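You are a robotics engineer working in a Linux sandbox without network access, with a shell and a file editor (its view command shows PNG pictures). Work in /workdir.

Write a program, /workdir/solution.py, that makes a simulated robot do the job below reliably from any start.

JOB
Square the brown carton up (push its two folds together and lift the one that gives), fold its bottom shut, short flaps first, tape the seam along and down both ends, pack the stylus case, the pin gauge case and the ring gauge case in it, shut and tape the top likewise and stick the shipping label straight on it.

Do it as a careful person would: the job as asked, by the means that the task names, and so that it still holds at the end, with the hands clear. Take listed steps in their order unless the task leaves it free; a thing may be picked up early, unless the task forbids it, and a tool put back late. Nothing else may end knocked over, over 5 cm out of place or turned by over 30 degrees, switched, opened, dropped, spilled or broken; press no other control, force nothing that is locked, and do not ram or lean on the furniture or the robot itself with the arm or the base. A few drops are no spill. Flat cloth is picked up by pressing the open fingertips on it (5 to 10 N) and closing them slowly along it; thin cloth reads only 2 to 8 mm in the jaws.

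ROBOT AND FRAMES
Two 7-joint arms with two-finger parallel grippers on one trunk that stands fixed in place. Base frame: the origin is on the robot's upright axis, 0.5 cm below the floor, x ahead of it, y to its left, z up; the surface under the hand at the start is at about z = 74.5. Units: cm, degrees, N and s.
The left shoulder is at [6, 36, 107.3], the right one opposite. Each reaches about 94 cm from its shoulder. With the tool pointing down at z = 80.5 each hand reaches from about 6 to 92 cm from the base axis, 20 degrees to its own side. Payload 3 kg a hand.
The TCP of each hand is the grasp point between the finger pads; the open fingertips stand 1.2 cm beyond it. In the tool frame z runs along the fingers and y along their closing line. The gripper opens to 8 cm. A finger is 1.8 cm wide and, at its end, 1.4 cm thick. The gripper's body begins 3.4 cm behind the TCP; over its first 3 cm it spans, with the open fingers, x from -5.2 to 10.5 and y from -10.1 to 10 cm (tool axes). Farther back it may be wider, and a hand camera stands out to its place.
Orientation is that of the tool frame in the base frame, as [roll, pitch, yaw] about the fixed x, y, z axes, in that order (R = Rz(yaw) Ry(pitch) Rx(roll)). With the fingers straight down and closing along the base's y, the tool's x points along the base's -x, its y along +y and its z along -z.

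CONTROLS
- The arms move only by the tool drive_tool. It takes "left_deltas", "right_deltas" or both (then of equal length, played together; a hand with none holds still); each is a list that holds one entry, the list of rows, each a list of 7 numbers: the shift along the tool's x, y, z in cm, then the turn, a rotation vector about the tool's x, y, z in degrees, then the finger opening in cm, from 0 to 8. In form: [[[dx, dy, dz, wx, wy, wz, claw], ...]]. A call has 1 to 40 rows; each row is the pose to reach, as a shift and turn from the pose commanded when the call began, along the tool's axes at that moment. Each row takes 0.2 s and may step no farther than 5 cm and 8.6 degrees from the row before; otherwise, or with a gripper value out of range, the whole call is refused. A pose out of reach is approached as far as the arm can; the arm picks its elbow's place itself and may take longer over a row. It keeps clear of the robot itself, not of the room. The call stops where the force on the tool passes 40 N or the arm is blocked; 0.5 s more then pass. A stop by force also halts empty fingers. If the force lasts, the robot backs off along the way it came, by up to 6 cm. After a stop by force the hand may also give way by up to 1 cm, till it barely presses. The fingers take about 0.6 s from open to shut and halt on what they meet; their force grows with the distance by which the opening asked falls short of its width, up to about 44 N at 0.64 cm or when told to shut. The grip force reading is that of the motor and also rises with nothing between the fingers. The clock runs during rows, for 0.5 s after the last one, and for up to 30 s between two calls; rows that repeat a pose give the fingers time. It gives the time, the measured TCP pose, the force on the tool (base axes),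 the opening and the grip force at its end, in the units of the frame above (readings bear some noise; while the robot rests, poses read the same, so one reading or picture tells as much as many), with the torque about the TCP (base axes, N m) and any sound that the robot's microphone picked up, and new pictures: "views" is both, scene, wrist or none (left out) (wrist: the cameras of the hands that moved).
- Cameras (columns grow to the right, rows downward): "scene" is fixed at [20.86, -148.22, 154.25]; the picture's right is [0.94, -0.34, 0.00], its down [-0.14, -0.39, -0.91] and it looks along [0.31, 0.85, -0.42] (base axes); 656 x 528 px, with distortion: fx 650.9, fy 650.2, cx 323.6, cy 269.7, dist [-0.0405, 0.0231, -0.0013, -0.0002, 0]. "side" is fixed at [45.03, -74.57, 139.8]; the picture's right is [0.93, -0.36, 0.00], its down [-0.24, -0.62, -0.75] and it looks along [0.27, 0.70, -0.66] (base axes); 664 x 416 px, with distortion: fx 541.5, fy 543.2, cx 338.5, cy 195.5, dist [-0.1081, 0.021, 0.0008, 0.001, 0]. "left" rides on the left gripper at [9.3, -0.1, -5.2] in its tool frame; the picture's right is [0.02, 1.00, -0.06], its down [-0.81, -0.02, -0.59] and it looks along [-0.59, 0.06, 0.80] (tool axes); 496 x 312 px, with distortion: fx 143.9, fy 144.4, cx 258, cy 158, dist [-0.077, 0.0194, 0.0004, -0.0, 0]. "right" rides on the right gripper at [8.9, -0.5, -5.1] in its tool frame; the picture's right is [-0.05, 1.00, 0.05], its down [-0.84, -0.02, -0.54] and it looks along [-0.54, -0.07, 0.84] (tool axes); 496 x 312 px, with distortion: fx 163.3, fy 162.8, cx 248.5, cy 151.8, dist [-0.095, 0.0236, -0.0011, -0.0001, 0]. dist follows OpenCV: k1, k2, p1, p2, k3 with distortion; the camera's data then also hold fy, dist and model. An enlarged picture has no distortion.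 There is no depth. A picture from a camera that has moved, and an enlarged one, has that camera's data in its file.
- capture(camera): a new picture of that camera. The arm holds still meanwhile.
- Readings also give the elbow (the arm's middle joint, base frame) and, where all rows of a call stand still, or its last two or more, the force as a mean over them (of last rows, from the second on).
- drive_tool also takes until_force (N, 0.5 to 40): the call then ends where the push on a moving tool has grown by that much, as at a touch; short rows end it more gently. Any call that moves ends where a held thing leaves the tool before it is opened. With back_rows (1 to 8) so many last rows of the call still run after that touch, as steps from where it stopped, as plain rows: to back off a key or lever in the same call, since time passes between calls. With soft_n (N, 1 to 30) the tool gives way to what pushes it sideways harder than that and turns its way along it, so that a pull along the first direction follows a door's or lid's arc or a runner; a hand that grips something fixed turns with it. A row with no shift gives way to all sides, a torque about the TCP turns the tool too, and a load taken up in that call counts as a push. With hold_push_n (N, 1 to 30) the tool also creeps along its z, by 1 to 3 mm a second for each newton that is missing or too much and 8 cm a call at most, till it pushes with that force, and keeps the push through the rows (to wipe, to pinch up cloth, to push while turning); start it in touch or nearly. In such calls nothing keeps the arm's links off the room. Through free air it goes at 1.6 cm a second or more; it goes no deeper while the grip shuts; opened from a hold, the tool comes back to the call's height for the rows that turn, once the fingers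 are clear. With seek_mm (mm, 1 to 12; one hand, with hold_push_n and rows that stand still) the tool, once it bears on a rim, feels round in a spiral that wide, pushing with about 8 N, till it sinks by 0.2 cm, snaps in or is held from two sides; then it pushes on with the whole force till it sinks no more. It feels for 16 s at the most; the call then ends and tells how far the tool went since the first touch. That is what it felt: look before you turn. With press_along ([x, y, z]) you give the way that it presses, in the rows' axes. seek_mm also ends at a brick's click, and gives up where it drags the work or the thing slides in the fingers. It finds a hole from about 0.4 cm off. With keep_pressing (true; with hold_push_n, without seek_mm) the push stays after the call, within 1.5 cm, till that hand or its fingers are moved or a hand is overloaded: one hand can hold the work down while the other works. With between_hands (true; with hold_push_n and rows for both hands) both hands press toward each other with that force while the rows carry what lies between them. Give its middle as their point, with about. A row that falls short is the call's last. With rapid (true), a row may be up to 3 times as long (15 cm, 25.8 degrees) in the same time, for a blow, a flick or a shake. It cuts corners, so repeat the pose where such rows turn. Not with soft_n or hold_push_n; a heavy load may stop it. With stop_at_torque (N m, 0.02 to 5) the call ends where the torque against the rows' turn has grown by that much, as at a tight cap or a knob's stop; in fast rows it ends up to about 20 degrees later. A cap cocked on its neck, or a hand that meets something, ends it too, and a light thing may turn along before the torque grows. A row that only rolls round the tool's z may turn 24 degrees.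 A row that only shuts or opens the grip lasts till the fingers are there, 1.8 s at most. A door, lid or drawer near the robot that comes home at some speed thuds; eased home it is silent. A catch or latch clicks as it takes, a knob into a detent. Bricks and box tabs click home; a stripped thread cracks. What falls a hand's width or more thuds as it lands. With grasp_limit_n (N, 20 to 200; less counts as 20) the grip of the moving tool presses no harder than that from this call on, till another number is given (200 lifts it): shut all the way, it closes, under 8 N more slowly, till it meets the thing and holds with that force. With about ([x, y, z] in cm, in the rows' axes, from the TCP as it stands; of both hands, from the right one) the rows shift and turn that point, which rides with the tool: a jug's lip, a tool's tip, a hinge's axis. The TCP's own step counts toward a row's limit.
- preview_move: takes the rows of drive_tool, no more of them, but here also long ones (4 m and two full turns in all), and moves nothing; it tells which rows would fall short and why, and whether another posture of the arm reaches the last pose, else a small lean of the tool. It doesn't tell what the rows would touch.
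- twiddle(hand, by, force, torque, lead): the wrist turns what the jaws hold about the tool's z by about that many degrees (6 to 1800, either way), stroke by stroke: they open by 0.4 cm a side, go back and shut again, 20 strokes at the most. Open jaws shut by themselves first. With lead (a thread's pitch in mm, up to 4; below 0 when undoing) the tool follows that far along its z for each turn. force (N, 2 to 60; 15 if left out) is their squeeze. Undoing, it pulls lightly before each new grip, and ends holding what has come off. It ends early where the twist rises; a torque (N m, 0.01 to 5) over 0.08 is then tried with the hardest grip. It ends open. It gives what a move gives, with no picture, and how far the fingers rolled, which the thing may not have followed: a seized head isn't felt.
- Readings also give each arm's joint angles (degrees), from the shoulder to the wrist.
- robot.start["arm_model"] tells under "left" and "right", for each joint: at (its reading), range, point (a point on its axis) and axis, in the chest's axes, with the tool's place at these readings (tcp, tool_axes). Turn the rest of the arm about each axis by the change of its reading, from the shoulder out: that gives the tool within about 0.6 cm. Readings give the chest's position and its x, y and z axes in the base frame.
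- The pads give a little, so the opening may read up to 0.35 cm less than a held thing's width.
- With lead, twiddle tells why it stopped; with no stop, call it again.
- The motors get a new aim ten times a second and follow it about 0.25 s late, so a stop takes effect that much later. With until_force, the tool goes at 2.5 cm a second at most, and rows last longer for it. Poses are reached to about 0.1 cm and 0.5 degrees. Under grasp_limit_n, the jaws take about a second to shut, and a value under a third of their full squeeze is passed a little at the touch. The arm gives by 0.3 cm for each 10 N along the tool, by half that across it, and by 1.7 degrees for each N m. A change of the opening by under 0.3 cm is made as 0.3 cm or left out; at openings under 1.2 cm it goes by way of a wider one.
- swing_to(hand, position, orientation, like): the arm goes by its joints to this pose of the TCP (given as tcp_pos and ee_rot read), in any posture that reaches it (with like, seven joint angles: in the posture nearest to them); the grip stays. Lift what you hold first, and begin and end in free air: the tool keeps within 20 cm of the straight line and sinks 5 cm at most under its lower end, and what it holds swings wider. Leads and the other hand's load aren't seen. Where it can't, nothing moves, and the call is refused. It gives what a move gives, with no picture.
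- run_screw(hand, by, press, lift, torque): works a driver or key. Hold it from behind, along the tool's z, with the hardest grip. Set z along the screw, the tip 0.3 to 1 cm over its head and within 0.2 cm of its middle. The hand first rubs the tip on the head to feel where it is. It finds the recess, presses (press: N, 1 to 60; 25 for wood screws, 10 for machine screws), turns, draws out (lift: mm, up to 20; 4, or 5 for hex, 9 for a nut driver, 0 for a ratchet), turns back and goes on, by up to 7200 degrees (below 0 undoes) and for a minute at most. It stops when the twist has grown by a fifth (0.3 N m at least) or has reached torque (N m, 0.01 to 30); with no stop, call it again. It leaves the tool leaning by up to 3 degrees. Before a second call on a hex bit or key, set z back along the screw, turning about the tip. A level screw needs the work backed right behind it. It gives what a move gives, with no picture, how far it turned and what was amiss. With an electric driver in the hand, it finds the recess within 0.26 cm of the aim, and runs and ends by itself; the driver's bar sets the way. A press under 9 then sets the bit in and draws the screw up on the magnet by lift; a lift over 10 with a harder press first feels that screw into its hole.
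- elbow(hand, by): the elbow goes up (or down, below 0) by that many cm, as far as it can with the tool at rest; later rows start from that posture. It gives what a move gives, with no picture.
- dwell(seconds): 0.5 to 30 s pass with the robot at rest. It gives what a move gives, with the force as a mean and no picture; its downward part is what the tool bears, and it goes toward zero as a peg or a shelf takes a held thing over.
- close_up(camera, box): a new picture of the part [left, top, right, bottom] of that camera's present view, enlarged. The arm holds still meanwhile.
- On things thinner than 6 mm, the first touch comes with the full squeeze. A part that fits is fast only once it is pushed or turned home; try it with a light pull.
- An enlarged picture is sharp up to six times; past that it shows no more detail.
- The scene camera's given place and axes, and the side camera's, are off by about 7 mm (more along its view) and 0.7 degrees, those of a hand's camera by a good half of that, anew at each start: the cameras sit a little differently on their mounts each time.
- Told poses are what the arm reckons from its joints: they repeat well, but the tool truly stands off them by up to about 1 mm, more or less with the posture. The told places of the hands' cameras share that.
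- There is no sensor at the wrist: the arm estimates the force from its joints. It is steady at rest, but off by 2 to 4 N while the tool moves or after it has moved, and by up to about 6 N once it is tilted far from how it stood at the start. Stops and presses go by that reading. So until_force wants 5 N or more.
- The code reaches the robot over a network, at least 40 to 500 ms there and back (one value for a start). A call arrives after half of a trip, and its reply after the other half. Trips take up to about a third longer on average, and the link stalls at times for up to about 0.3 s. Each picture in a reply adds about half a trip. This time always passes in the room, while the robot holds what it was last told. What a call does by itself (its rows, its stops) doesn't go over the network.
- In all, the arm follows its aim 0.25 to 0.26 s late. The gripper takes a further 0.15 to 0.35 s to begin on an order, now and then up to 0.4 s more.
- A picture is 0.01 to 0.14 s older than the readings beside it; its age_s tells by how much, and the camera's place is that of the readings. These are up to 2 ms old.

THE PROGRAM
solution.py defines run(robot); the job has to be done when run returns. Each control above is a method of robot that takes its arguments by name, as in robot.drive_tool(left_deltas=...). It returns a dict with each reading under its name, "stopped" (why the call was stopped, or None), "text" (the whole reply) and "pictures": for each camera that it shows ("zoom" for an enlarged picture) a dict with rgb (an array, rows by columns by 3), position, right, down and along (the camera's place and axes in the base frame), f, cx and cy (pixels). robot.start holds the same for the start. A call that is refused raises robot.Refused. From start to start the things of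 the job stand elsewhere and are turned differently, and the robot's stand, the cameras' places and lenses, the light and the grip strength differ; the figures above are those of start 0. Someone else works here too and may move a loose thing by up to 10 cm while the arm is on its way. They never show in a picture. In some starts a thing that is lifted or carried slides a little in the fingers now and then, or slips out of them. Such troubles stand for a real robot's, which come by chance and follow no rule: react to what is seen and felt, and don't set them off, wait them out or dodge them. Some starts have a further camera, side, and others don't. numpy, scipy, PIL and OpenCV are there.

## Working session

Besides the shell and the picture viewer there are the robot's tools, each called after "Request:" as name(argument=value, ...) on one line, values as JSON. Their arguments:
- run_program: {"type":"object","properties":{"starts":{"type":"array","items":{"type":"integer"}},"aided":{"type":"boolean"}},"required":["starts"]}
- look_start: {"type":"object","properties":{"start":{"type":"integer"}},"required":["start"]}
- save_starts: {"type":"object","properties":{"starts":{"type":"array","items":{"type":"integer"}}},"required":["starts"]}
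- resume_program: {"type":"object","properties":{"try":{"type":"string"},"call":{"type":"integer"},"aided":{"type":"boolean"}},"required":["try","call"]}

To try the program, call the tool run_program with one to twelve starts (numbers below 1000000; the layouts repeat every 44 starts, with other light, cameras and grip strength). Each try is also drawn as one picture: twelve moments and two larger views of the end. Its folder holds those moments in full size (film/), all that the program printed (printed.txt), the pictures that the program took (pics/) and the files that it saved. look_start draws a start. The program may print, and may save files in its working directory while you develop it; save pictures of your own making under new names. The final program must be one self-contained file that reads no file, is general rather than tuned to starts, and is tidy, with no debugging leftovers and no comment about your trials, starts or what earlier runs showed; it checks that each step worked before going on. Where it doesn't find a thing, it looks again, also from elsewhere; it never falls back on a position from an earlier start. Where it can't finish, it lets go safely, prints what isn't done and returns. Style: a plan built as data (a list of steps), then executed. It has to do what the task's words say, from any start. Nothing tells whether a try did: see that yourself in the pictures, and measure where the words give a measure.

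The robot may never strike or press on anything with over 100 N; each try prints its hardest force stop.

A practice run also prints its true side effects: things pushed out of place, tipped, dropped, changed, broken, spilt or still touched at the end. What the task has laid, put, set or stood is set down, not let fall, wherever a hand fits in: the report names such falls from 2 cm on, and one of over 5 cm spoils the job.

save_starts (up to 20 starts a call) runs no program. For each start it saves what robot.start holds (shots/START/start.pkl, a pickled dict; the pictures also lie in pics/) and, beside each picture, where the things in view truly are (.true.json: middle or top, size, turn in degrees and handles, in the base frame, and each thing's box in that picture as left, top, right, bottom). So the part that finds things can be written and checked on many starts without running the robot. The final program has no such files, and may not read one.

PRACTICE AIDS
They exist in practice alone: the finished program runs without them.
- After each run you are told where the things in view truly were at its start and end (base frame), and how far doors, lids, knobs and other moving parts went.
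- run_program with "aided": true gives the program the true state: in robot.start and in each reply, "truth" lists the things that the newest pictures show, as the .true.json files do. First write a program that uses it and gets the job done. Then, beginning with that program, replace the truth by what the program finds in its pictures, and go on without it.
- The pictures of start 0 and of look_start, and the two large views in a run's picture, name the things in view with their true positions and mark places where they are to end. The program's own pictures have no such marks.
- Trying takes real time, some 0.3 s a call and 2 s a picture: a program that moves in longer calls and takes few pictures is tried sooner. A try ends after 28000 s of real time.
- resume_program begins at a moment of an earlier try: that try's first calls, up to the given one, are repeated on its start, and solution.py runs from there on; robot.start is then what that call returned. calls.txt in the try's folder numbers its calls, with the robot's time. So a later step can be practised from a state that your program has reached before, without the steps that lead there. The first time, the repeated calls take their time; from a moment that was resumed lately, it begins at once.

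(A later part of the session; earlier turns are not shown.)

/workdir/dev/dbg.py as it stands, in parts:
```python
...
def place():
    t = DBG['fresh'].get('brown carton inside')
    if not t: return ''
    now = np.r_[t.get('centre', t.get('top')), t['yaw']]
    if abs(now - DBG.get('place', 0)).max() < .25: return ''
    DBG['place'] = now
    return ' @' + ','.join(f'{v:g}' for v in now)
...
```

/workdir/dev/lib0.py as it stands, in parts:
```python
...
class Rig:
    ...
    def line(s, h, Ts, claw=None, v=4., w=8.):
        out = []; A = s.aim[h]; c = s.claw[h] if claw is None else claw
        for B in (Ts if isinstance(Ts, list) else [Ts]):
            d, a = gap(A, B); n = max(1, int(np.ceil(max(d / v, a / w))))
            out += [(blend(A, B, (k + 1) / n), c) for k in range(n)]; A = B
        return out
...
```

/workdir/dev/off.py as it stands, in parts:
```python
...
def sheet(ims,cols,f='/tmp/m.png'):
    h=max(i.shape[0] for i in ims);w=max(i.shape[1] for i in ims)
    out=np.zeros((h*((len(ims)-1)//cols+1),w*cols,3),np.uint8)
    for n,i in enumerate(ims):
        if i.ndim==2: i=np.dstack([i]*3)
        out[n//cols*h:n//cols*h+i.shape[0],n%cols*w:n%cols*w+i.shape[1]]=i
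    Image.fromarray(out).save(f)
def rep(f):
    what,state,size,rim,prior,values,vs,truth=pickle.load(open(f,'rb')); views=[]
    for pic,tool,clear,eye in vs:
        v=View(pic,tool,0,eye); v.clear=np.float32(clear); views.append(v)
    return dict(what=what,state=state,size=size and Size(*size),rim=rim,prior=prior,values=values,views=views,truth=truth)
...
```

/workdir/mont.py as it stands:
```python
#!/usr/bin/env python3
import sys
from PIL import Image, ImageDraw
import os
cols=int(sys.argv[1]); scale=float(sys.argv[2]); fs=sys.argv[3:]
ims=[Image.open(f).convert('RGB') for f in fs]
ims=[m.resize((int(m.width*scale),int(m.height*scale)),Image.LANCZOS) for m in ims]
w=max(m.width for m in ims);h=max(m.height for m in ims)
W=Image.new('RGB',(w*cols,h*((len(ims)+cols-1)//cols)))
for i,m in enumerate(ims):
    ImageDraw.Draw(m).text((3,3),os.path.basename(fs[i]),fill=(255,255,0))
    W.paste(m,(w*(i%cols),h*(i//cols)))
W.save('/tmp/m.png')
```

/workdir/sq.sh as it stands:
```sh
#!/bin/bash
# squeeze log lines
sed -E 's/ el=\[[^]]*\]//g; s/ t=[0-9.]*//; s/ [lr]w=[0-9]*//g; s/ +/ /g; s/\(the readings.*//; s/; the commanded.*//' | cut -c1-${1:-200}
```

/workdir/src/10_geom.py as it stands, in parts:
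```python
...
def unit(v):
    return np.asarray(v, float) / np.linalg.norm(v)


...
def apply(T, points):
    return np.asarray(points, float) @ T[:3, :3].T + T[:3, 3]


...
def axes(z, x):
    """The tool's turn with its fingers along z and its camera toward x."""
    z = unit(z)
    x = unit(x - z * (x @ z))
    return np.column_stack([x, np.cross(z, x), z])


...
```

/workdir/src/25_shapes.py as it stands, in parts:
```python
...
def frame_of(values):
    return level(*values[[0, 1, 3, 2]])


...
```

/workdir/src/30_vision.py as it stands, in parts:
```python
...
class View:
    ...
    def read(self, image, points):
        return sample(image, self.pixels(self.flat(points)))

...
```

View /tmp/m.png

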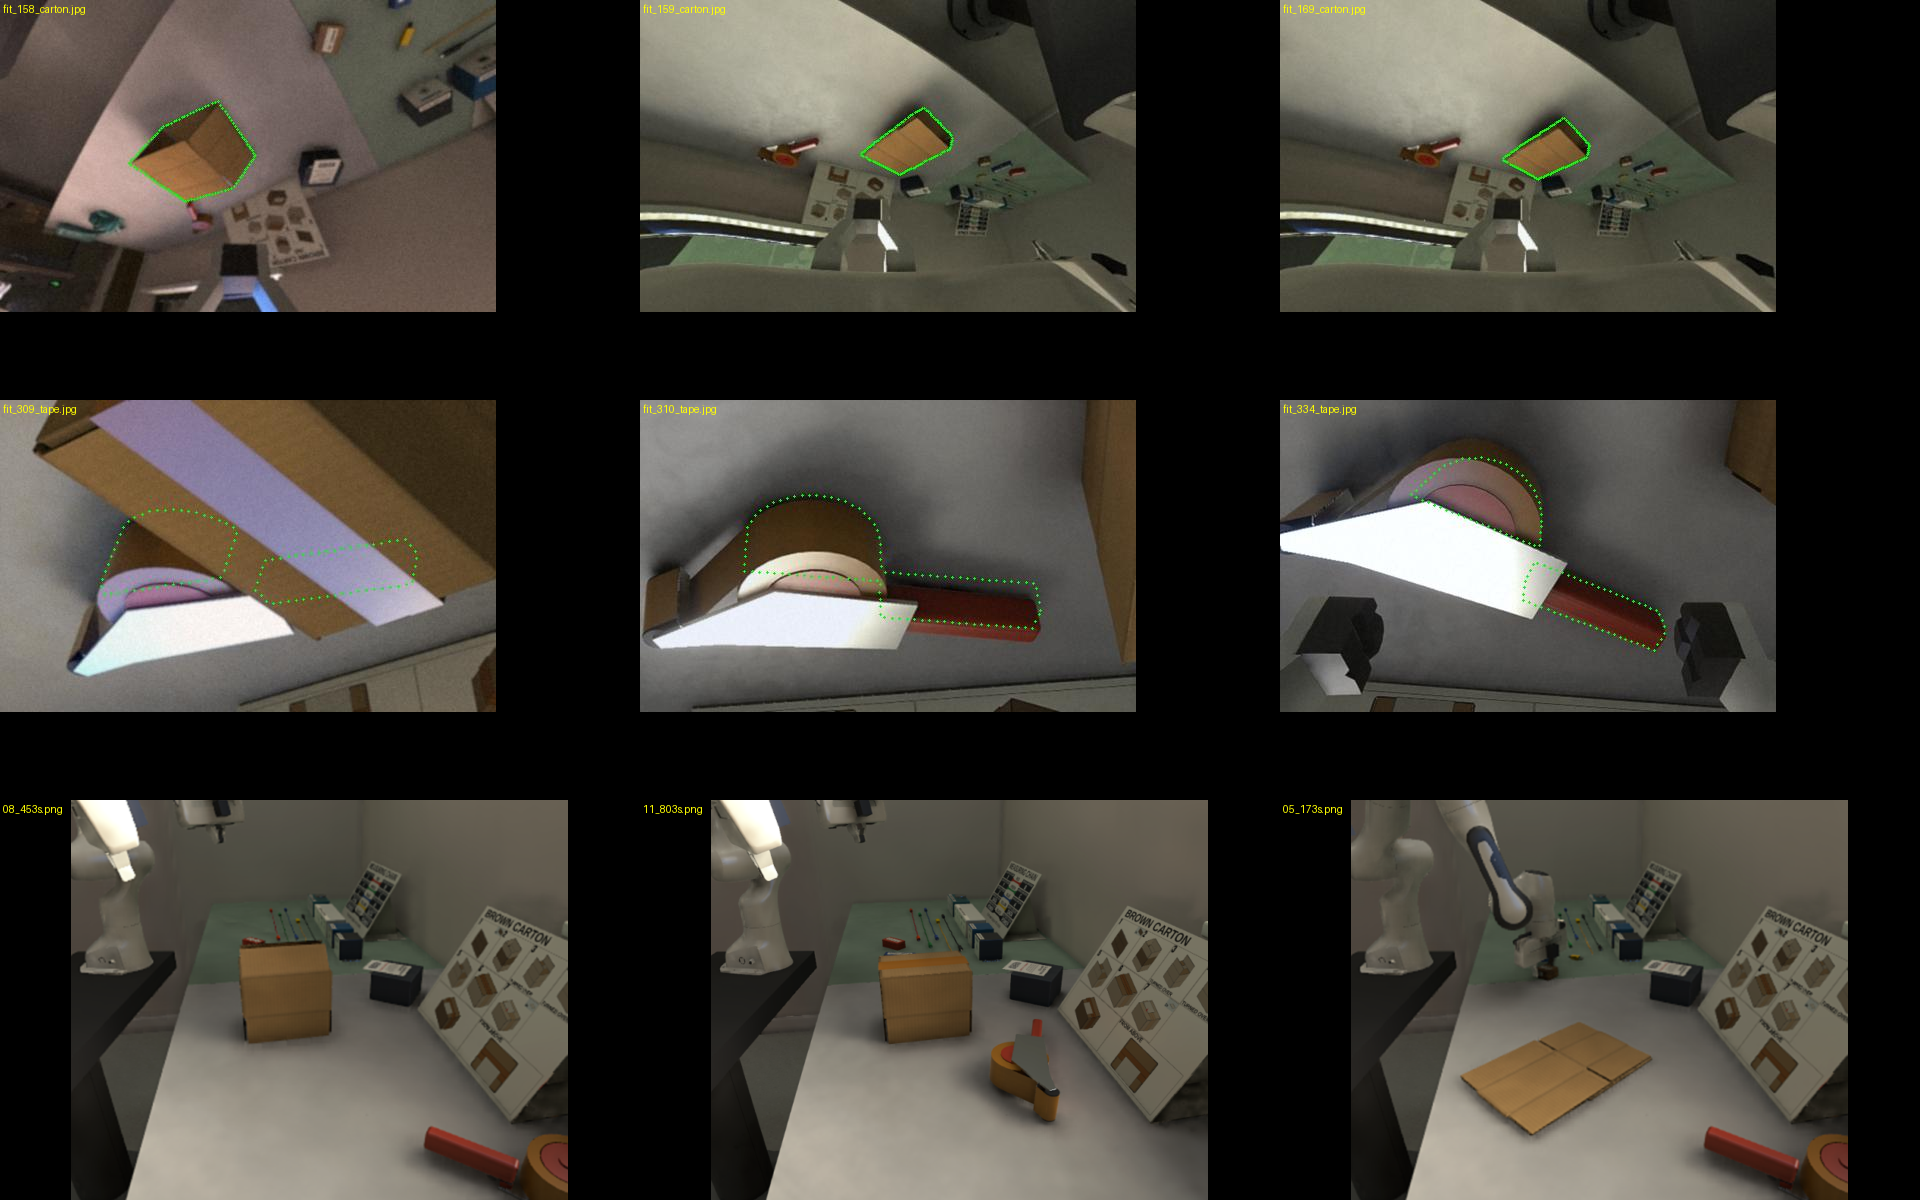

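```bash
cd /workdir && sed -n '186,210p;255,300p' runs/120_start18/log.txt | ./sq.sh 150; cd runs/120_start18; ls fit_2[6-9]* | tr '\n' ' '; ls film | tr '\n' ' '
```

```text
== 7 tape the bottom (call 184)
#185 r:[ 73.9 -56.7 92.4] e=0.12 F=[-0 1 3] g=8.0 
 tape gun 0.73 69.69 -57.87 369.63 74.69 0.99 0.00 
 tape gun 0.89 69.66 -57.87 369.68 74.69 1.00 0.00 
 tape gun found 1.62 69.66 -57.87 369.68 74.69 1.00 0.00 
#188 r:[ 74.1 -57.2 81.4] e=0.15 F=[1 0 3] g=6.0 
#189 r:[ 74.6 -57.1 77.4] e=0.10 F=[ 0 -1 3] g=6.0 
#190 r:[ 74.6 -57.1 77.4] e=0.11 F=[ 1 -1 3] g=2.2 
#191 r:[ 74.6 -57.1 77.4] e=0.12 F=[ 1 -1 2] g=2.2 
#192 r:[ 74.3 -57.1 83.3] e=0.03 F=[ 1 0 -3] g=2.2 
#193 r:[ 66.3 -57.1 91.4] e=0.09 F=[-2 0 -1] g=2.2 
#194 r:[ 64.5 -46 116.2] e=19.41 F=[ 2 -1 1] g=0.0 heard: thud, thud | stopped in row 15 (right hand): the held thing left the tool
!! Failed('stopped in row 15 (right hand): the held thing left the tool
#198 l:[ 42.1 11.9 114.9] e=0.26 F=[-2 -2 -0] g=3.0 r:[ 64.5 -46 116.2] e=0.00 F=[ 1 -1 2] g=3.0 
#199 l:[ 41.5 12.4 119.8] e=0.27 F=[-2 -3 -2] g=3.0 r:[ 65.2 -47.2 120.8] e=0.06 F=[ 1 -0 1] g=3.0 
#200 l:[ 42.4 11.8 114.9] e=0.20 F=[-1 -4 -1] g=0.0 r:[ 42.3 -44.1 114.7] e=0.06 F=[1 1 2] g=0.0 
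 carton 0.85 60.32 -16.21 5.84 74.69 89.74 85.00 48.40 
 tape gun moved 0.61 53.14 -43.61 -9.07 74.69 1.01 0.00 
#203 l:[ 38.2 20 119.2] e=0.23 F=[-0 -3 -1] g=0.0 r:[ 37.9 -27.9 119 ] e=0.13 F=[ 2 0 -1] g=0.0 
#206 l:[ 38.1 19.9 119.2] e=0.29 F=[-2 -2 -0] g=0.0 r:[ 37.9 -28 119 ] e=0.09 F=[-0 0 2] g=0.0 
 tape gun 0.52 53.20 -43.40 350.13 74.69 1.01 0.00 
 tape gun 0.71 53.31 -43.40 351.32 74.69 1.01 0.00 
 tape gun 0.27 53.05 -42.93 5.85 74.69 1.00 3.00 
 tape gun 0.29 52.88 -42.93 5.04 74.69 0.96 3.00 
 tape gun found 1.23 53.31 -43.40 351.32 74.69 1.01 0.00 
#257 r:[ 42.6 -17.5 105.6] e=0.35 F=[-8 -1 1] g=2.2 heard: snap
#258 r:[ 38.2 -18 114.4] e=0.06 F=[0 0 0] g=2.2 
#259 r:[ 65.1 -27.4 121.9] e=0.03 F=[0 0 4] g=0.0 heard: thud | stopped in row 15 (right hand): the held thing left the tool
!! Failed('stopped in row 15 (right hand): the held thing left the tool
#262 l:[60.8 -9.3 94.2] e=1.27 F=[-3 -5 2] g=7.0 r:[ 65.1 -27.4 121.9] e=0.01 F=[0 0 4] g=3.0 
#263 l:[60.5 -6.6 97.5] e=1.14 F=[-2 -4 0] g=7.0 r:[ 65.3 -30.4 124.3] e=0.06 F=[-0 0 3] g=3.0 
#264 l:[ 42.4 12 115.4] e=0.77 F=[-1 -3 0] g=0.0 r:[ 42.2 -44.1 114.8] e=0.16 F=[ 1 -0 1] g=0.0 
 carton 0.83 60.63 -16.31 7.18 74.69 89.92 90.00 88.27 
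#267 l:[ 38 20 119] e=0.07 F=[-2 -2 1] g=0.0 r:[ 37.9 -27.9 119.1] e=0.15 F=[ 2 -0 2] g=0.0 
#270 l:[ 38.1 19.9 119 ] e=0.13 F=[-0 -3 -1] g=0.0 r:[ 38 -28 119] e=0.08 F=[ 0 -2 1] g=0.0 
 tape gun 0.22 83.72 -38.63 234.86 74.69 0.99 1.00 
 tape gun 0.26 84.22 -38.69 237.48 74.69 0.99 1.00 
 tape gun 0.11 72.08 -45.95 30.85 74.69 1.00 0.00 
 tape gun 0.12 72.28 -45.77 34.19 74.69 1.01 0.00 
 tape gun 0.10 78.79 -39.72 42.39 74.69 0.99 3.00 
 tape gun 0.12 78.81 -39.97 42.57 74.69 0.99 3.00 
 tape gun 0.10 81.28 -39.73 44.22 74.69 0.99 2.00 
 tape gun 0.13 81.25 -39.75 44.21 74.69 0.99 2.00 
 tape gun 0.08 72.89 -46.96 45.52 74.69 1.00 0.00 
 tape gun 0.14 73.31 -47.01 47.81 74.69 1.02 0.00 
 tape gun found 0.48 84.22 -38.69 237.48 74.69 0.99 1.00 
== 7 tape the bottom (call 282)
#283 r:[ 74 -42.3 97.9] e=0.19 F=[3 1 2] g=8.0 l:[ 42.7 11.7 114.7] e=0.08 F=[-2 -3 -1] g=0.0 
 tape gun 0.33 85.88 -38.25 586.60 74.69 0.97 1.00 
 tape gun 0.45 86.13 -38.22 585.91 74.69 0.97 1.00 
 tape gun found 0.79 86.13 -38.22 585.91 74.69 0.97 1.00 
#286 l:[ 38 20 119] e=0.05 F=[-1 -2 -0] g=0.0 r:[ 38 -27.9 119.1] e=0.15 F=[ 1 -1 1] g=0.0 
#289 l:[ 38.1 20 119 ] e=0.14 F=[-0 -2 -1] g=0.0 r:[ 38 -27.9 119 ] e=0.08 F=[ 0 -1 2] g=0.0 
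 tape gun 0.27 84.92 -39.19 230.05 74.69 0.99 1.00 
 tape gun 0.32 85.77 -39.58 230.56 74.69 0.99 1.00 
 tape gun 0.13 71.16 -53.64 119.09 74.69 1.04 3.00 
 tape gun 0.20 71.34 -53.76 118.67 74.69 1.05 3.00 
 tape gun 0.11 99.12 -34.60 191.22 74.69 1.00 3.00 
 tape gun 0.17 99.37 -34.13 189.95 74.69 1.01 3.00 
 tape gun 0.11 98.80 -35.43 189.52 74.69 1.00 2.00 
 tape gun 0.15 99.13 -35.26 190.35 74.69 1.01 2.00 
 tape gun 0.08 74.12 -47.19 395.26 74.69 0.98 0.00 
 tape gun 0.16 74.62 -47.79 394.89 74.69 0.99 0.00 
 tape gun found 0.59 85.77 -39.58 230.56 74.69 0.99 1.00 
#302 r:[ 74.1 -42.7 97.9] e=0.13 F=[ 1 -0 2] g=8.0 l:[ 42.6 11.7 114.7] e=0.05 F=[-0 -3 -1] g=0.0 
 tape gun 0.51 86.59 -38.63 585.29 74.69 0.98 1.00 
 tape gun 0.44 86.92 -38.86 585.83 74.69 0.98 1.00 
 tape gun found 0.95 86.92 -38.86 585.83 74.69 0.98 1.00 
#305 l:[ 38 19.9 119 ] e=0.07 F=[-1 -3 -1] g=0.0 r:[ 37.9 -27.9 119.1] e=0.14 F=[ 0 -1 1] g=0.0 
#308 l:[ 38.1 20 119 ] e=0.10 F=[-2 -3 -0] g=0.0 r:[ 38 -28 119.1] e=0.10 F=[0 1 1] g=0.0 
 tape gun 0.32 85.57 -39.51 232.73 74.69 1.00 1.00 
fit_265_carton.jpg fit_266_carton.jpg fit_273_tape.jpg fit_274_tape.jpg fit_275_tape.jpg fit_276_tape.jpg fit_277_tape.jpg fit_278_tape.jpg fit_279_tape.jpg fit_280_tape.jpg fit_281_tape.jpg fit_282_tape.jpg fit_285_tape.jpg fit_292_tape.jpg fit_293_tape.jpg fit_294_tape.jpg fit_295_tape.jpg fit_296_tape.jpg fit_297_tape.jpg fit_298_tape.jpg fit_299_tape.jpg 00_0s.png 01_41s.png 02_86s.png 03_112s.png 04_171s.png 05_245s.png 06_351s.png 07_476s.png 08_674s.png 09_801s.png 10_945s.png 11_1078s.png 
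```

```bash
cd /workdir/runs/120_start18 && ../../mont.py 3 1 fit_273_tape.jpg fit_274_tape.jpg fit_285_tape.jpg fit_304_tape.jpg film/09_801s.png film/11_1078s.png; sed -n 96,160p ../../src/45_ways.py
```

```text
    return [(T @ lean, opening) for T, opening in way]


def ride_long(size, rim, hand, bend, off=None):
    """A hand's fingers lying on a long flap's edge. They bear down on it, which keeps the carton from tipping."""
    inward = -SIDE[hand] * Y
    along, push = inward * sin(bend) + Z * cos(bend), inward * cos(bend) - Z * sin(bend)
    turn = leaning(inward, np.interp(bend, (10, 45, 70, 90), (86, 72, 62, 46)))
    off = -np.interp(bend, (12, 30, 50, 80), (.8, .5, .3, .2)) if off is None else off
    point = -(size.width / 2 + .2) * inward + (rim + off) * Z + size.flap * along - .2 * push
    return pose(point - turn @ [-.9, 0, .2], turn), 8


def roll_tape(grasp, x, z, tilt):
    """The right hand with the gun upright over the seam and the middle of its roller at x and z."""
    turn = rot(Y, tilt) @ np.column_stack([-Z, X, -Y])
    return pose([x, 0, z] - turn @ ROLLER, turn) @ grasp, 0


def show_gun(size, grasp):
    """The gun upright beside the carton, clear of its flaps."""
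    return moved(roll_tape(grasp, 0, size.tube + 3, 0), -12 * Y)


def tape_course(size, rim):
    """The roller's course as (x, z, tilt): up half the far wall, along the seam, down half the near wall and to the cut.

    It just clears each face; how far it has to be pressed on is felt."""
    end = size.length / 2 + .4
    far, above, near, low = end + 1.25, rim + 1.5, -end - 2.1, rim - size.height / 2 + .5
    return {'start': [(far + 2, rim + 4, 2), (far + 2, low, 2), (far, low, 2)],
            'up': [(far, low, 2), (far, rim - .2, 2)],
            'onto': [(far - .6, above, -3), (end - 2.6, above, -11)],
            'along': [(.9 - end, above, -11)],
            'round': [(-end - .3, above, -25), (near + .2, rim + .6, -58), (near, rim - .8, -65)],
            'down': [(near, rim - .8, -65), (near, low, -65)],
            'cut': [(near, low, tilt) for tilt in (-55, -45, -32)],
            'off': [(near - 3, low, -32), (near - 3, rim + 4, -32)]}


def steady(size, rim):
    """The left hand just over a long flap, leaning so far that the gun passes its camera."""
    return touching(leaning(-Y, 62), np.array([1, size.width / 2 - 1, rim + .3]), -Z), 7


def hold_label(tilt):
    """The left hand on the label's free end, which is bent up; in the label's frame."""
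    return pose(-1.9 * X, axes(X * cos(tilt) - Z * sin(tilt), Y)) @ pose(-3.4 * Z)


def peel_label(*shifts):
    return [shifted(hold_label(35), [along, 0, up]) for along, up in shifts]


def label_place(size):
    """The label lies along the seam, mostly on the right flap and so near the end that the hand can hang over it."""
    return pose([min(9.1 - size.length / 2, 0), 4.9 - size.width / 2, size.height + .15])


def lay_label():
    """The left hand lets the hanging label down on its far edge and sinks round that edge."""
    laid = hold_label(38)
    arc = [5.7 * X + np.interp(slope, (12, 35), (10.55, 10.95)) * (Z * sin(slope) - X * cos(slope)) for slope in (49, 40, 30, 20)]
    return [(pose(place, laid[:3, :3]), 0) for place in (arc[0] + 3 * Z, *arc, laid[:3, 3])]
```

View /tmp/m.png

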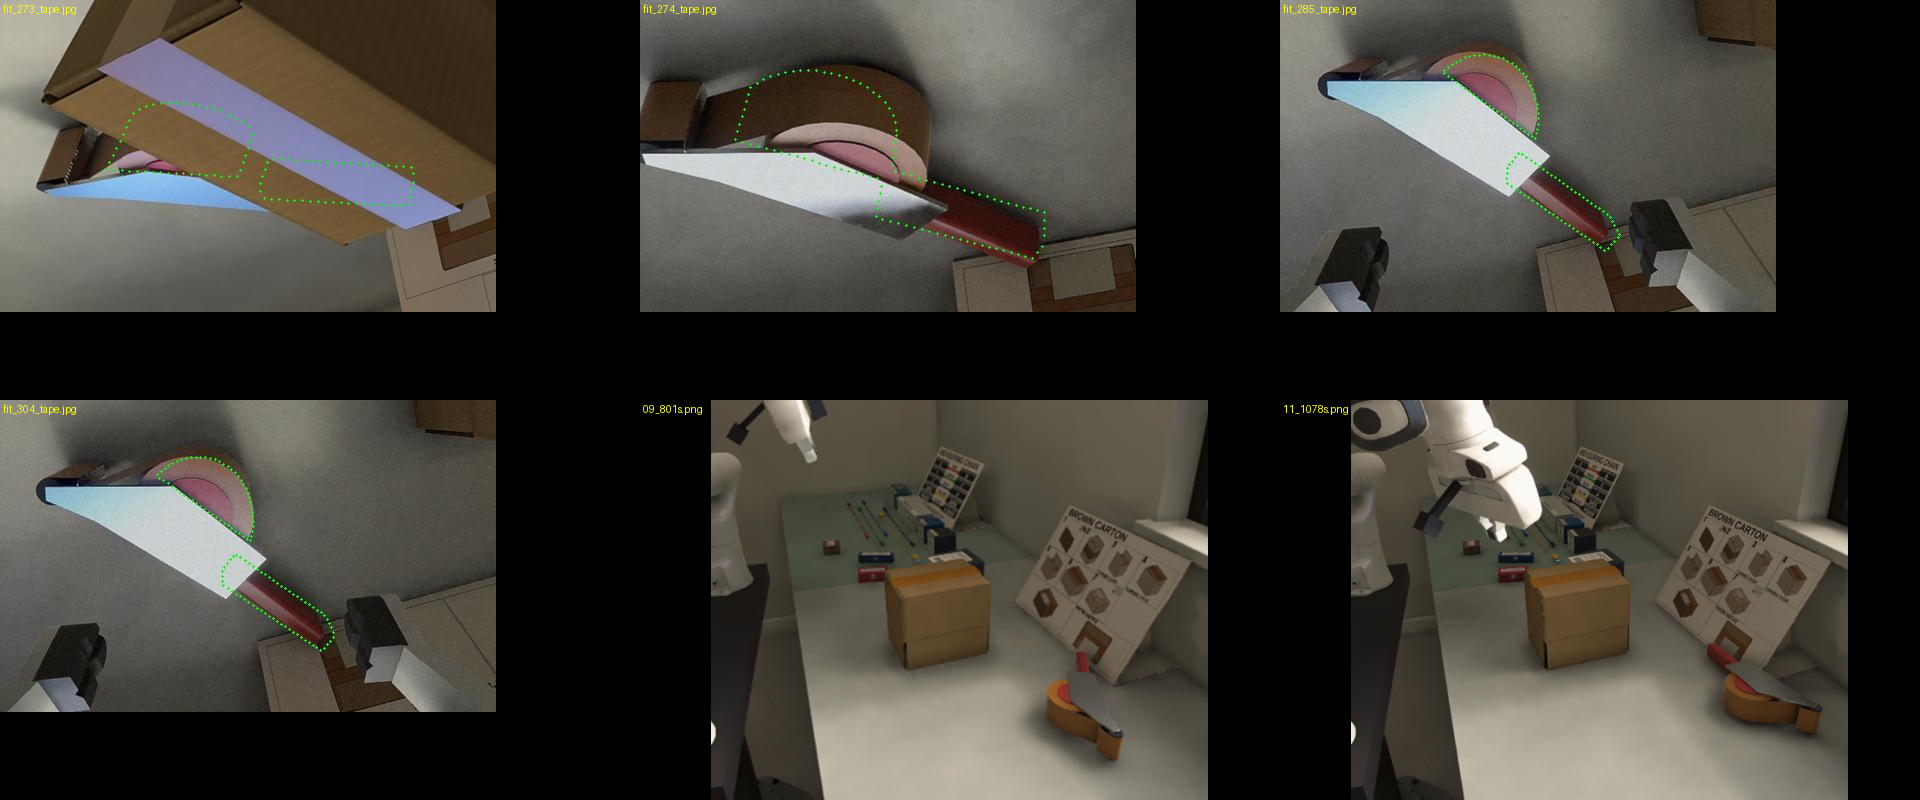

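```bash
cd /workdir && cat dev/g3.py; ls runs/120_start15/rep_3*tape* runs/120_start18/rep_[23]*tape* | xargs -n1 basename | tr '\n' ' '; sed -n 1,200p dev/dbg2.py | head -90
```

```text
exec(open('/workdir/dev/off.py').read())
def show(m): return ' | '.join(f"{a:.2f} {v[0]:.0f},{v[1]:.0f},{wrap(v[2]):.0f} f{v[5]:.0f}" for a,v in sorted(m,key=lambda m:-m[0])[:5])
for run,first,true in (('118_start15',150,(56.5,-44,-35)),('118_start13',160,(62,-9,-67)),('118_start9',180,(59.7,5.3,-10)),('117_start9',395,(62.8,-57.2,5))):
    d='/workdir/runs/'+run; p=state(run,2); fs=[f.split('/')[-1] for f in sorted(glob.glob(d+'/pics/*_[lr]*t.png'))]; fs=[f for f in fs if int(f[:3])>=first][:9]
    vs=views_of(d,[int(f[:3]) for f in fs]); over=[v for v in vs if abs(v.tool[2,3]-119)<.5][:4]; print(run,true)
    if len(over)==4: print('  over',show(find_anywhere(KINDS[GUN],over,p.bench.z,True)))
    for f,v in zip(fs,vs):
        if v.tool[2,3]<108: print('  ',f,show(find_fallen(KINDS[GUN],upright_at(true[0]+4,true[1]-3,0,p.bench.z),views_of(d,[int(f[:3])],8),16)))
rep_310_tape.pkl rep_312_tape.pkl rep_314_tape.pkl rep_317_tape.pkl rep_325_tape.pkl rep_327_tape.pkl rep_329_tape.pkl rep_331_tape.pkl rep_334_tape.pkl rep_349_tape.pkl rep_361_tape.pkl rep_376_tape.pkl rep_384_tape.pkl rep_386_tape.pkl rep_388_tape.pkl rep_390_tape.pkl rep_392_tape.pkl rep_395_tape.pkl rep_202_tape.pkl rep_210_tape.pkl rep_212_tape.pkl rep_215_tape.pkl rep_274_tape.pkl rep_276_tape.pkl rep_278_tape.pkl rep_280_tape.pkl rep_282_tape.pkl rep_285_tape.pkl rep_293_tape.pkl rep_295_tape.pkl rep_297_tape.pkl rep_299_tape.pkl rep_301_tape.pkl rep_304_tape.pkl rep_312_tape.pkl rep_314_tape.pkl rep_316_tape.pkl rep_318_tape.pkl rep_321_tape.pkl rep_329_tape.pkl rep_331_tape.pkl rep_333_tape.pkl rep_335_tape.pkl rep_337_tape.pkl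 rep_340_tape.pkl rep_348_tape.pkl rep_350_tape.pkl rep_352_tape.pkl rep_354_tape.pkl rep_356_tape.pkl rep_359_tape.pkl rep_367_tape.pkl rep_369_tape.pkl rep_371_tape.pkl rep_373_tape.pkl rep_375_tape.pkl rep_378_tape.pkl rep_386_tape.pkl rep_388_tape.pkl rep_390_tape.pkl rep_392_tape.pkl rep_394_tape.pkl rep_397_tape.pkl from PIL import Image
def report(self, what, score, values, shape, views):
    w = what.replace(' found', ''); t = DBG['truth'].get(w) or DBG['truth'].get('red ' + w) or (what == 'carton' and self.state == 'standing' and DBG['fresh'].get('brown carton inside'))
    log(f'   {what} {score:.2f}', ' '.join(f'{v:.2f}' for v in values), *(['| true', t.get('centre', t.get('top')), t['yaw']] if t else []), angles() if what == 'carton' else '')
    if views: pickle.dump((what, self.state, self.size and tuple(self.size), self.rim, self.carton, values, [(v.picture, v.tool, v.clear > .5, {k: x for k, x in v.eye.items() if k != 'last'}) for v in views], dict(DBG['truth'])), open(f'rep_{views[-1].n:03d}_{what.split()[0]}.pkl', 'wb'))
    for v in views:
        im = v.picture['rgb'].copy(); bodies = shape(values); c = np.concatenate(bodies)
        a, b, s, n = outline(bodies, v)
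        for p in v.pixels(v.flat(c[a] + s * (c[b] - c[a]))):
            if abs(p).max() < 5000: cv2.circle(im, tuple(int(round(x)) for x in p), 1, (0, 255, 0), -1)
        Image.fromarray(im).save(f"fit_{v.n:03d}_{what.split()[0]}.jpg")
Worker.report = report
def dump(packer, k):
    rig = packer.rig; state = dict(packer.__dict__); del state['rig']
    eyes = {h: {a: b for a, b in e.items() if a != 'last'} for h, e in rig.eyes.items()}
    if state['bench']: state['bench'] = state['bench'].__dict__
    state['held'] = {h: tuple(l) for h, l in state['held'].items()}
    if state['size']: state['size'] = tuple(state['size'])
    pickle.dump((state, rig.aim, rig.claw, eyes, DBG['n']), open(f'state_{k}.pkl', 'wb'))
_init = Packer.__init__
def init(self, robot):
    _init(self, robot)
    if STATE:
        state, self.rig.aim, self.rig.claw, self.rig.eyes, DBG['n'] = pickle.loads(base64.b64decode(STATE))
        self.__dict__.update(state)
        for h in HANDS:
            if apart(self.rig.aim[h], self.rig.tool(h))[0] > 1.2: self.rig.aim[h], self.rig.claw[h] = self.rig.tool(h), round(self.rig.opening(h), 1)
        if 'homes' in state:
            six = lambda v: np.r_[v, 0][:6]
            self.gun_home = six(self.homes[GUN]) if GUN in self.homes else None; self.held = {h: (*l, six(self.homes[l[0]])) for h, l in self.held.items()}; del self.homes
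            if self.bench: self.bench['things'] = {n: six(v) for n, v in self.bench['things'].items()}
        self.held = {h: Load(*l) for h, l in self.held.items()}
        if self.size: self.size = Size(*self.size)
        if self.bench: b = Bench.__new__(Bench); b.__dict__ = self.bench; self.bench = b
Packer.__init__ = init
def peek(rig, p, r, cam='scene'):
    pic = DBG.get(cam) or DBG.setdefault(cam, rig.call('capture', camera=cam)['pictures'][cam])
    d = np.asarray(p) - pic['position']; z = d @ pic['along']; c = np.array([d @ pic['right'], d @ pic['down']]) / z * pic['f'] + [pic['cx'], pic['cy']]
    size = np.array(pic['rgb'].shape[1::-1]); half = size * min(pic['f'] * r / z / size[1], .5); c = np.clip(c, half, size - half)
    rig.call('close_up', camera=cam, box=[int(x) for x in np.r_[c - half, c + half]])
def wrapped(k, step):
    def action(packer, *a):
        if DBG.get('step') != k: dump(packer, k)
        DBG['step'] = k
        log(f"== {k} {step.what} (call {DBG['n']})")
        try: return step.action(packer, *a)
        except Exception as e:
            log('!!', repr(e)[:300] if isinstance(e, Failed) else traceback.format_exc()[-900:], [f'{f.name}:{f.lineno}' for f in traceback.extract_tb(e.__traceback__)][1:5])
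            if packer.carton is not None: peek(packer.rig, packer.carton[[0, 1, 3]] + 10 * Z, 28)
            if STOP: raise KeyboardInterrupt
            raise
    return step._replace(action=action)
PLAN = [wrapped(k, s) for k, s in enumerate(PLAN)][FIRST:LAST]
_run = run
def run(robot):
    packers = []
    def keep(self, robot): init(self, robot); packers.append(self)
    Packer.__init__ = keep
    try:
        _run(robot); dump(packers[0], DBG.get('step', 98) + 1); log(f"== end (call {DBG['n']})")
    except KeyboardInterrupt: pass
    except Exception: log('!! crash', traceback.format_exc()[-600:])
    if KEEP: pickle.dump(DBG, open('data.pkl', 'wb'))
```

```bash
cd /workdir && cat > dev/g4.py <<'E'
exec(open('/workdir/dev/off.py').read())
def ray(v,p):
    P=v.picture; return v.axes@unit(np.array([(p[0]-P['cx'])/P['f'],(p[1]-P['cy'])/P.get('fy',P['f']),1]))
def tri(*vp):
    A=sum(np.eye(3)-np.outer(ray(v,p),ray(v,p)) for v,p in vp); b=sum((np.eye(3)-np.outer(ray(v,p),ray(v,p)))@v.place for v,p in vp)
    return np.linalg.solve(A,b)
def on(v,p,z): r=ray(v,p); return v.place+r*(z-v.place[2])/r[2]
a=rep('runs/120_start18/rep_274_tape.pkl')['views'][1]; b=rep('runs/120_start18/rep_285_tape.pkl')['views'][0]
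print(tri((a,(308,208)),(b,(270,157))),tri((a,(130,148)),(b,(175,81))))
a2=rep('runs/120_start15/rep_310_tape.pkl')['views'][1]; b2=rep('runs/120_start15/rep_334_tape.pkl')['views'][0]
print(tri((a2,(277,204)),(b2,(287,164))),tri((a2,(134,193)),(b2,(145,102))),tri((a2,(256,249)),(b2,(252,217))))
ims=[]
for f,z in (('runs/120_start18/rep_285_tape.pkl',5.7),('runs/120_start15/rep_334_tape.pkl',5.7),('runs/120_start18/rep_187_tape.pkl',5.3)):
    r=rep(f); v=r['views'][0]; F=frame_of(r['values'])
    g=apply(F,np.stack(np.meshgrid(np.arange(-10,28,.04),np.arange(10,-10,-.04),[z]),-1)[:,:,0])
    im=np.uint8(np.dstack([v.read(np.float32(v.picture['rgb'][...,k]),g) for k in range(3)])).copy()
    for x in range(-10,28,2): cv2.line(im,((x+10)*25,0),((x+10)*25,500),(0,255,0) if x%10==0 else (0,90,0),1)
    for y in range(-10,10,2): cv2.line(im,(0,(10-y)*25),(950,(10-y)*25),(0,255,0) if y%10==0 else (0,90,0),1)
    ims.append(im)
sheet(ims,2)
E
python3 dev/g4.py
```

```text
[ 79.8  -39.33  79.94] [ 71.27 -47.74  80.81]
[ 81.2  -18.82  76.63] [ 78.33 -29.85  78.46] [ 86.34 -20.1   77.13]
```

View /tmp/m.png

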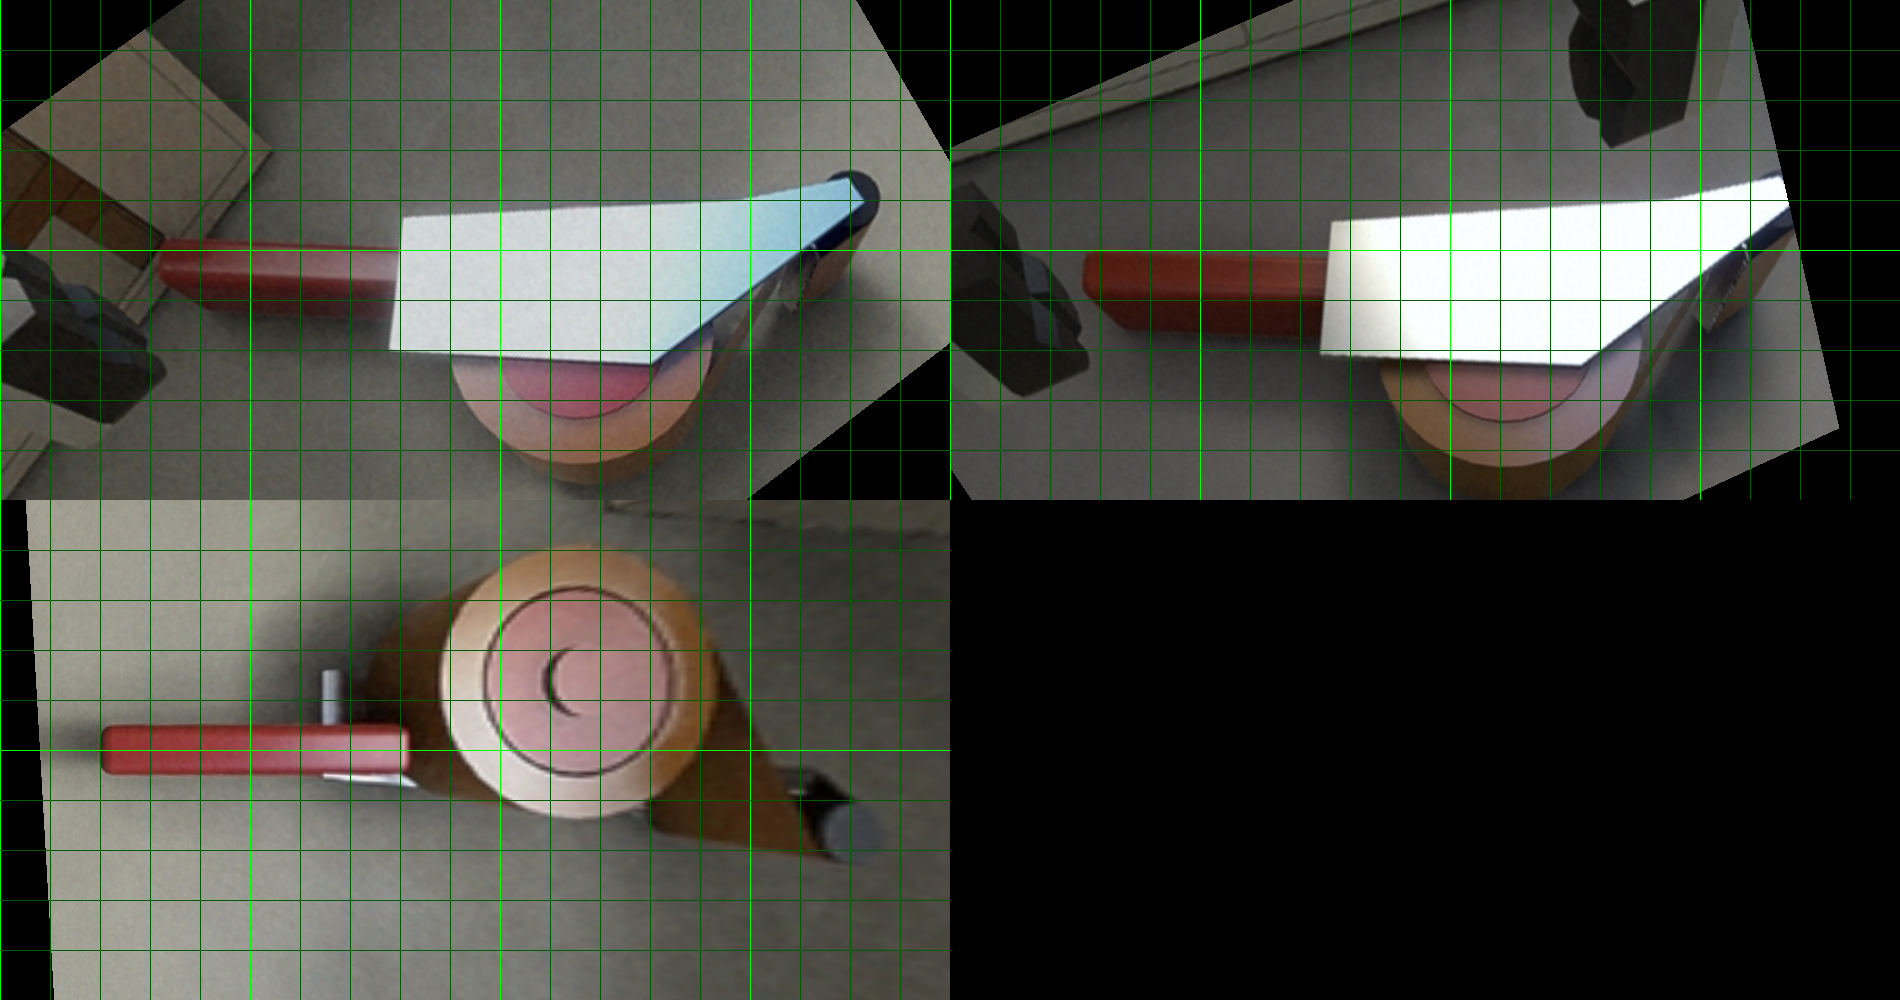

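```bash
cd /workdir && cat > dev/g5.py <<'E'
exec(open('/workdir/dev/off.py').read())
ims=[]
for s,ns in ((18,(285,304,321,340,359,378)),(15,(317,334,349,361,376,395))):
  F=None
  for n in ns:
    r=rep(f'runs/120_start{s}/rep_{n}_tape.pkl'); v=r['views'][0]; F=frame_of(r['values']) if F is None else F
    g=apply(F,np.stack(np.meshgrid(np.arange(-10,28,.08),np.arange(10,-10,-.08),[5.7]),-1)[:,:,0])
    im=np.uint8(np.dstack([v.read(np.float32(v.picture['rgb'][...,k]),g) for k in range(3)])).copy()
    for x in range(-10,28,10): cv2.line(im,(int((x+10)*12.5),0),(int((x+10)*12.5),500),(0,255,0),1)
    cv2.line(im,(0,125),(950,125),(0,255,0),1)
    ims.append(im)
sheet(ims,3)
E
python3 dev/g5.py; grep -o '^#\(283\|302\|319\|338\|357\|376\) .*t=[0-9.]*' runs/120_start18/log.txt | sed 's/ .* t=/ t=/'
```

```text
#283 t=569.0
#302 t=596.5
#319 t=623.6
#338 t=651.4
#357 t=680.5
#376 t=708.2
```

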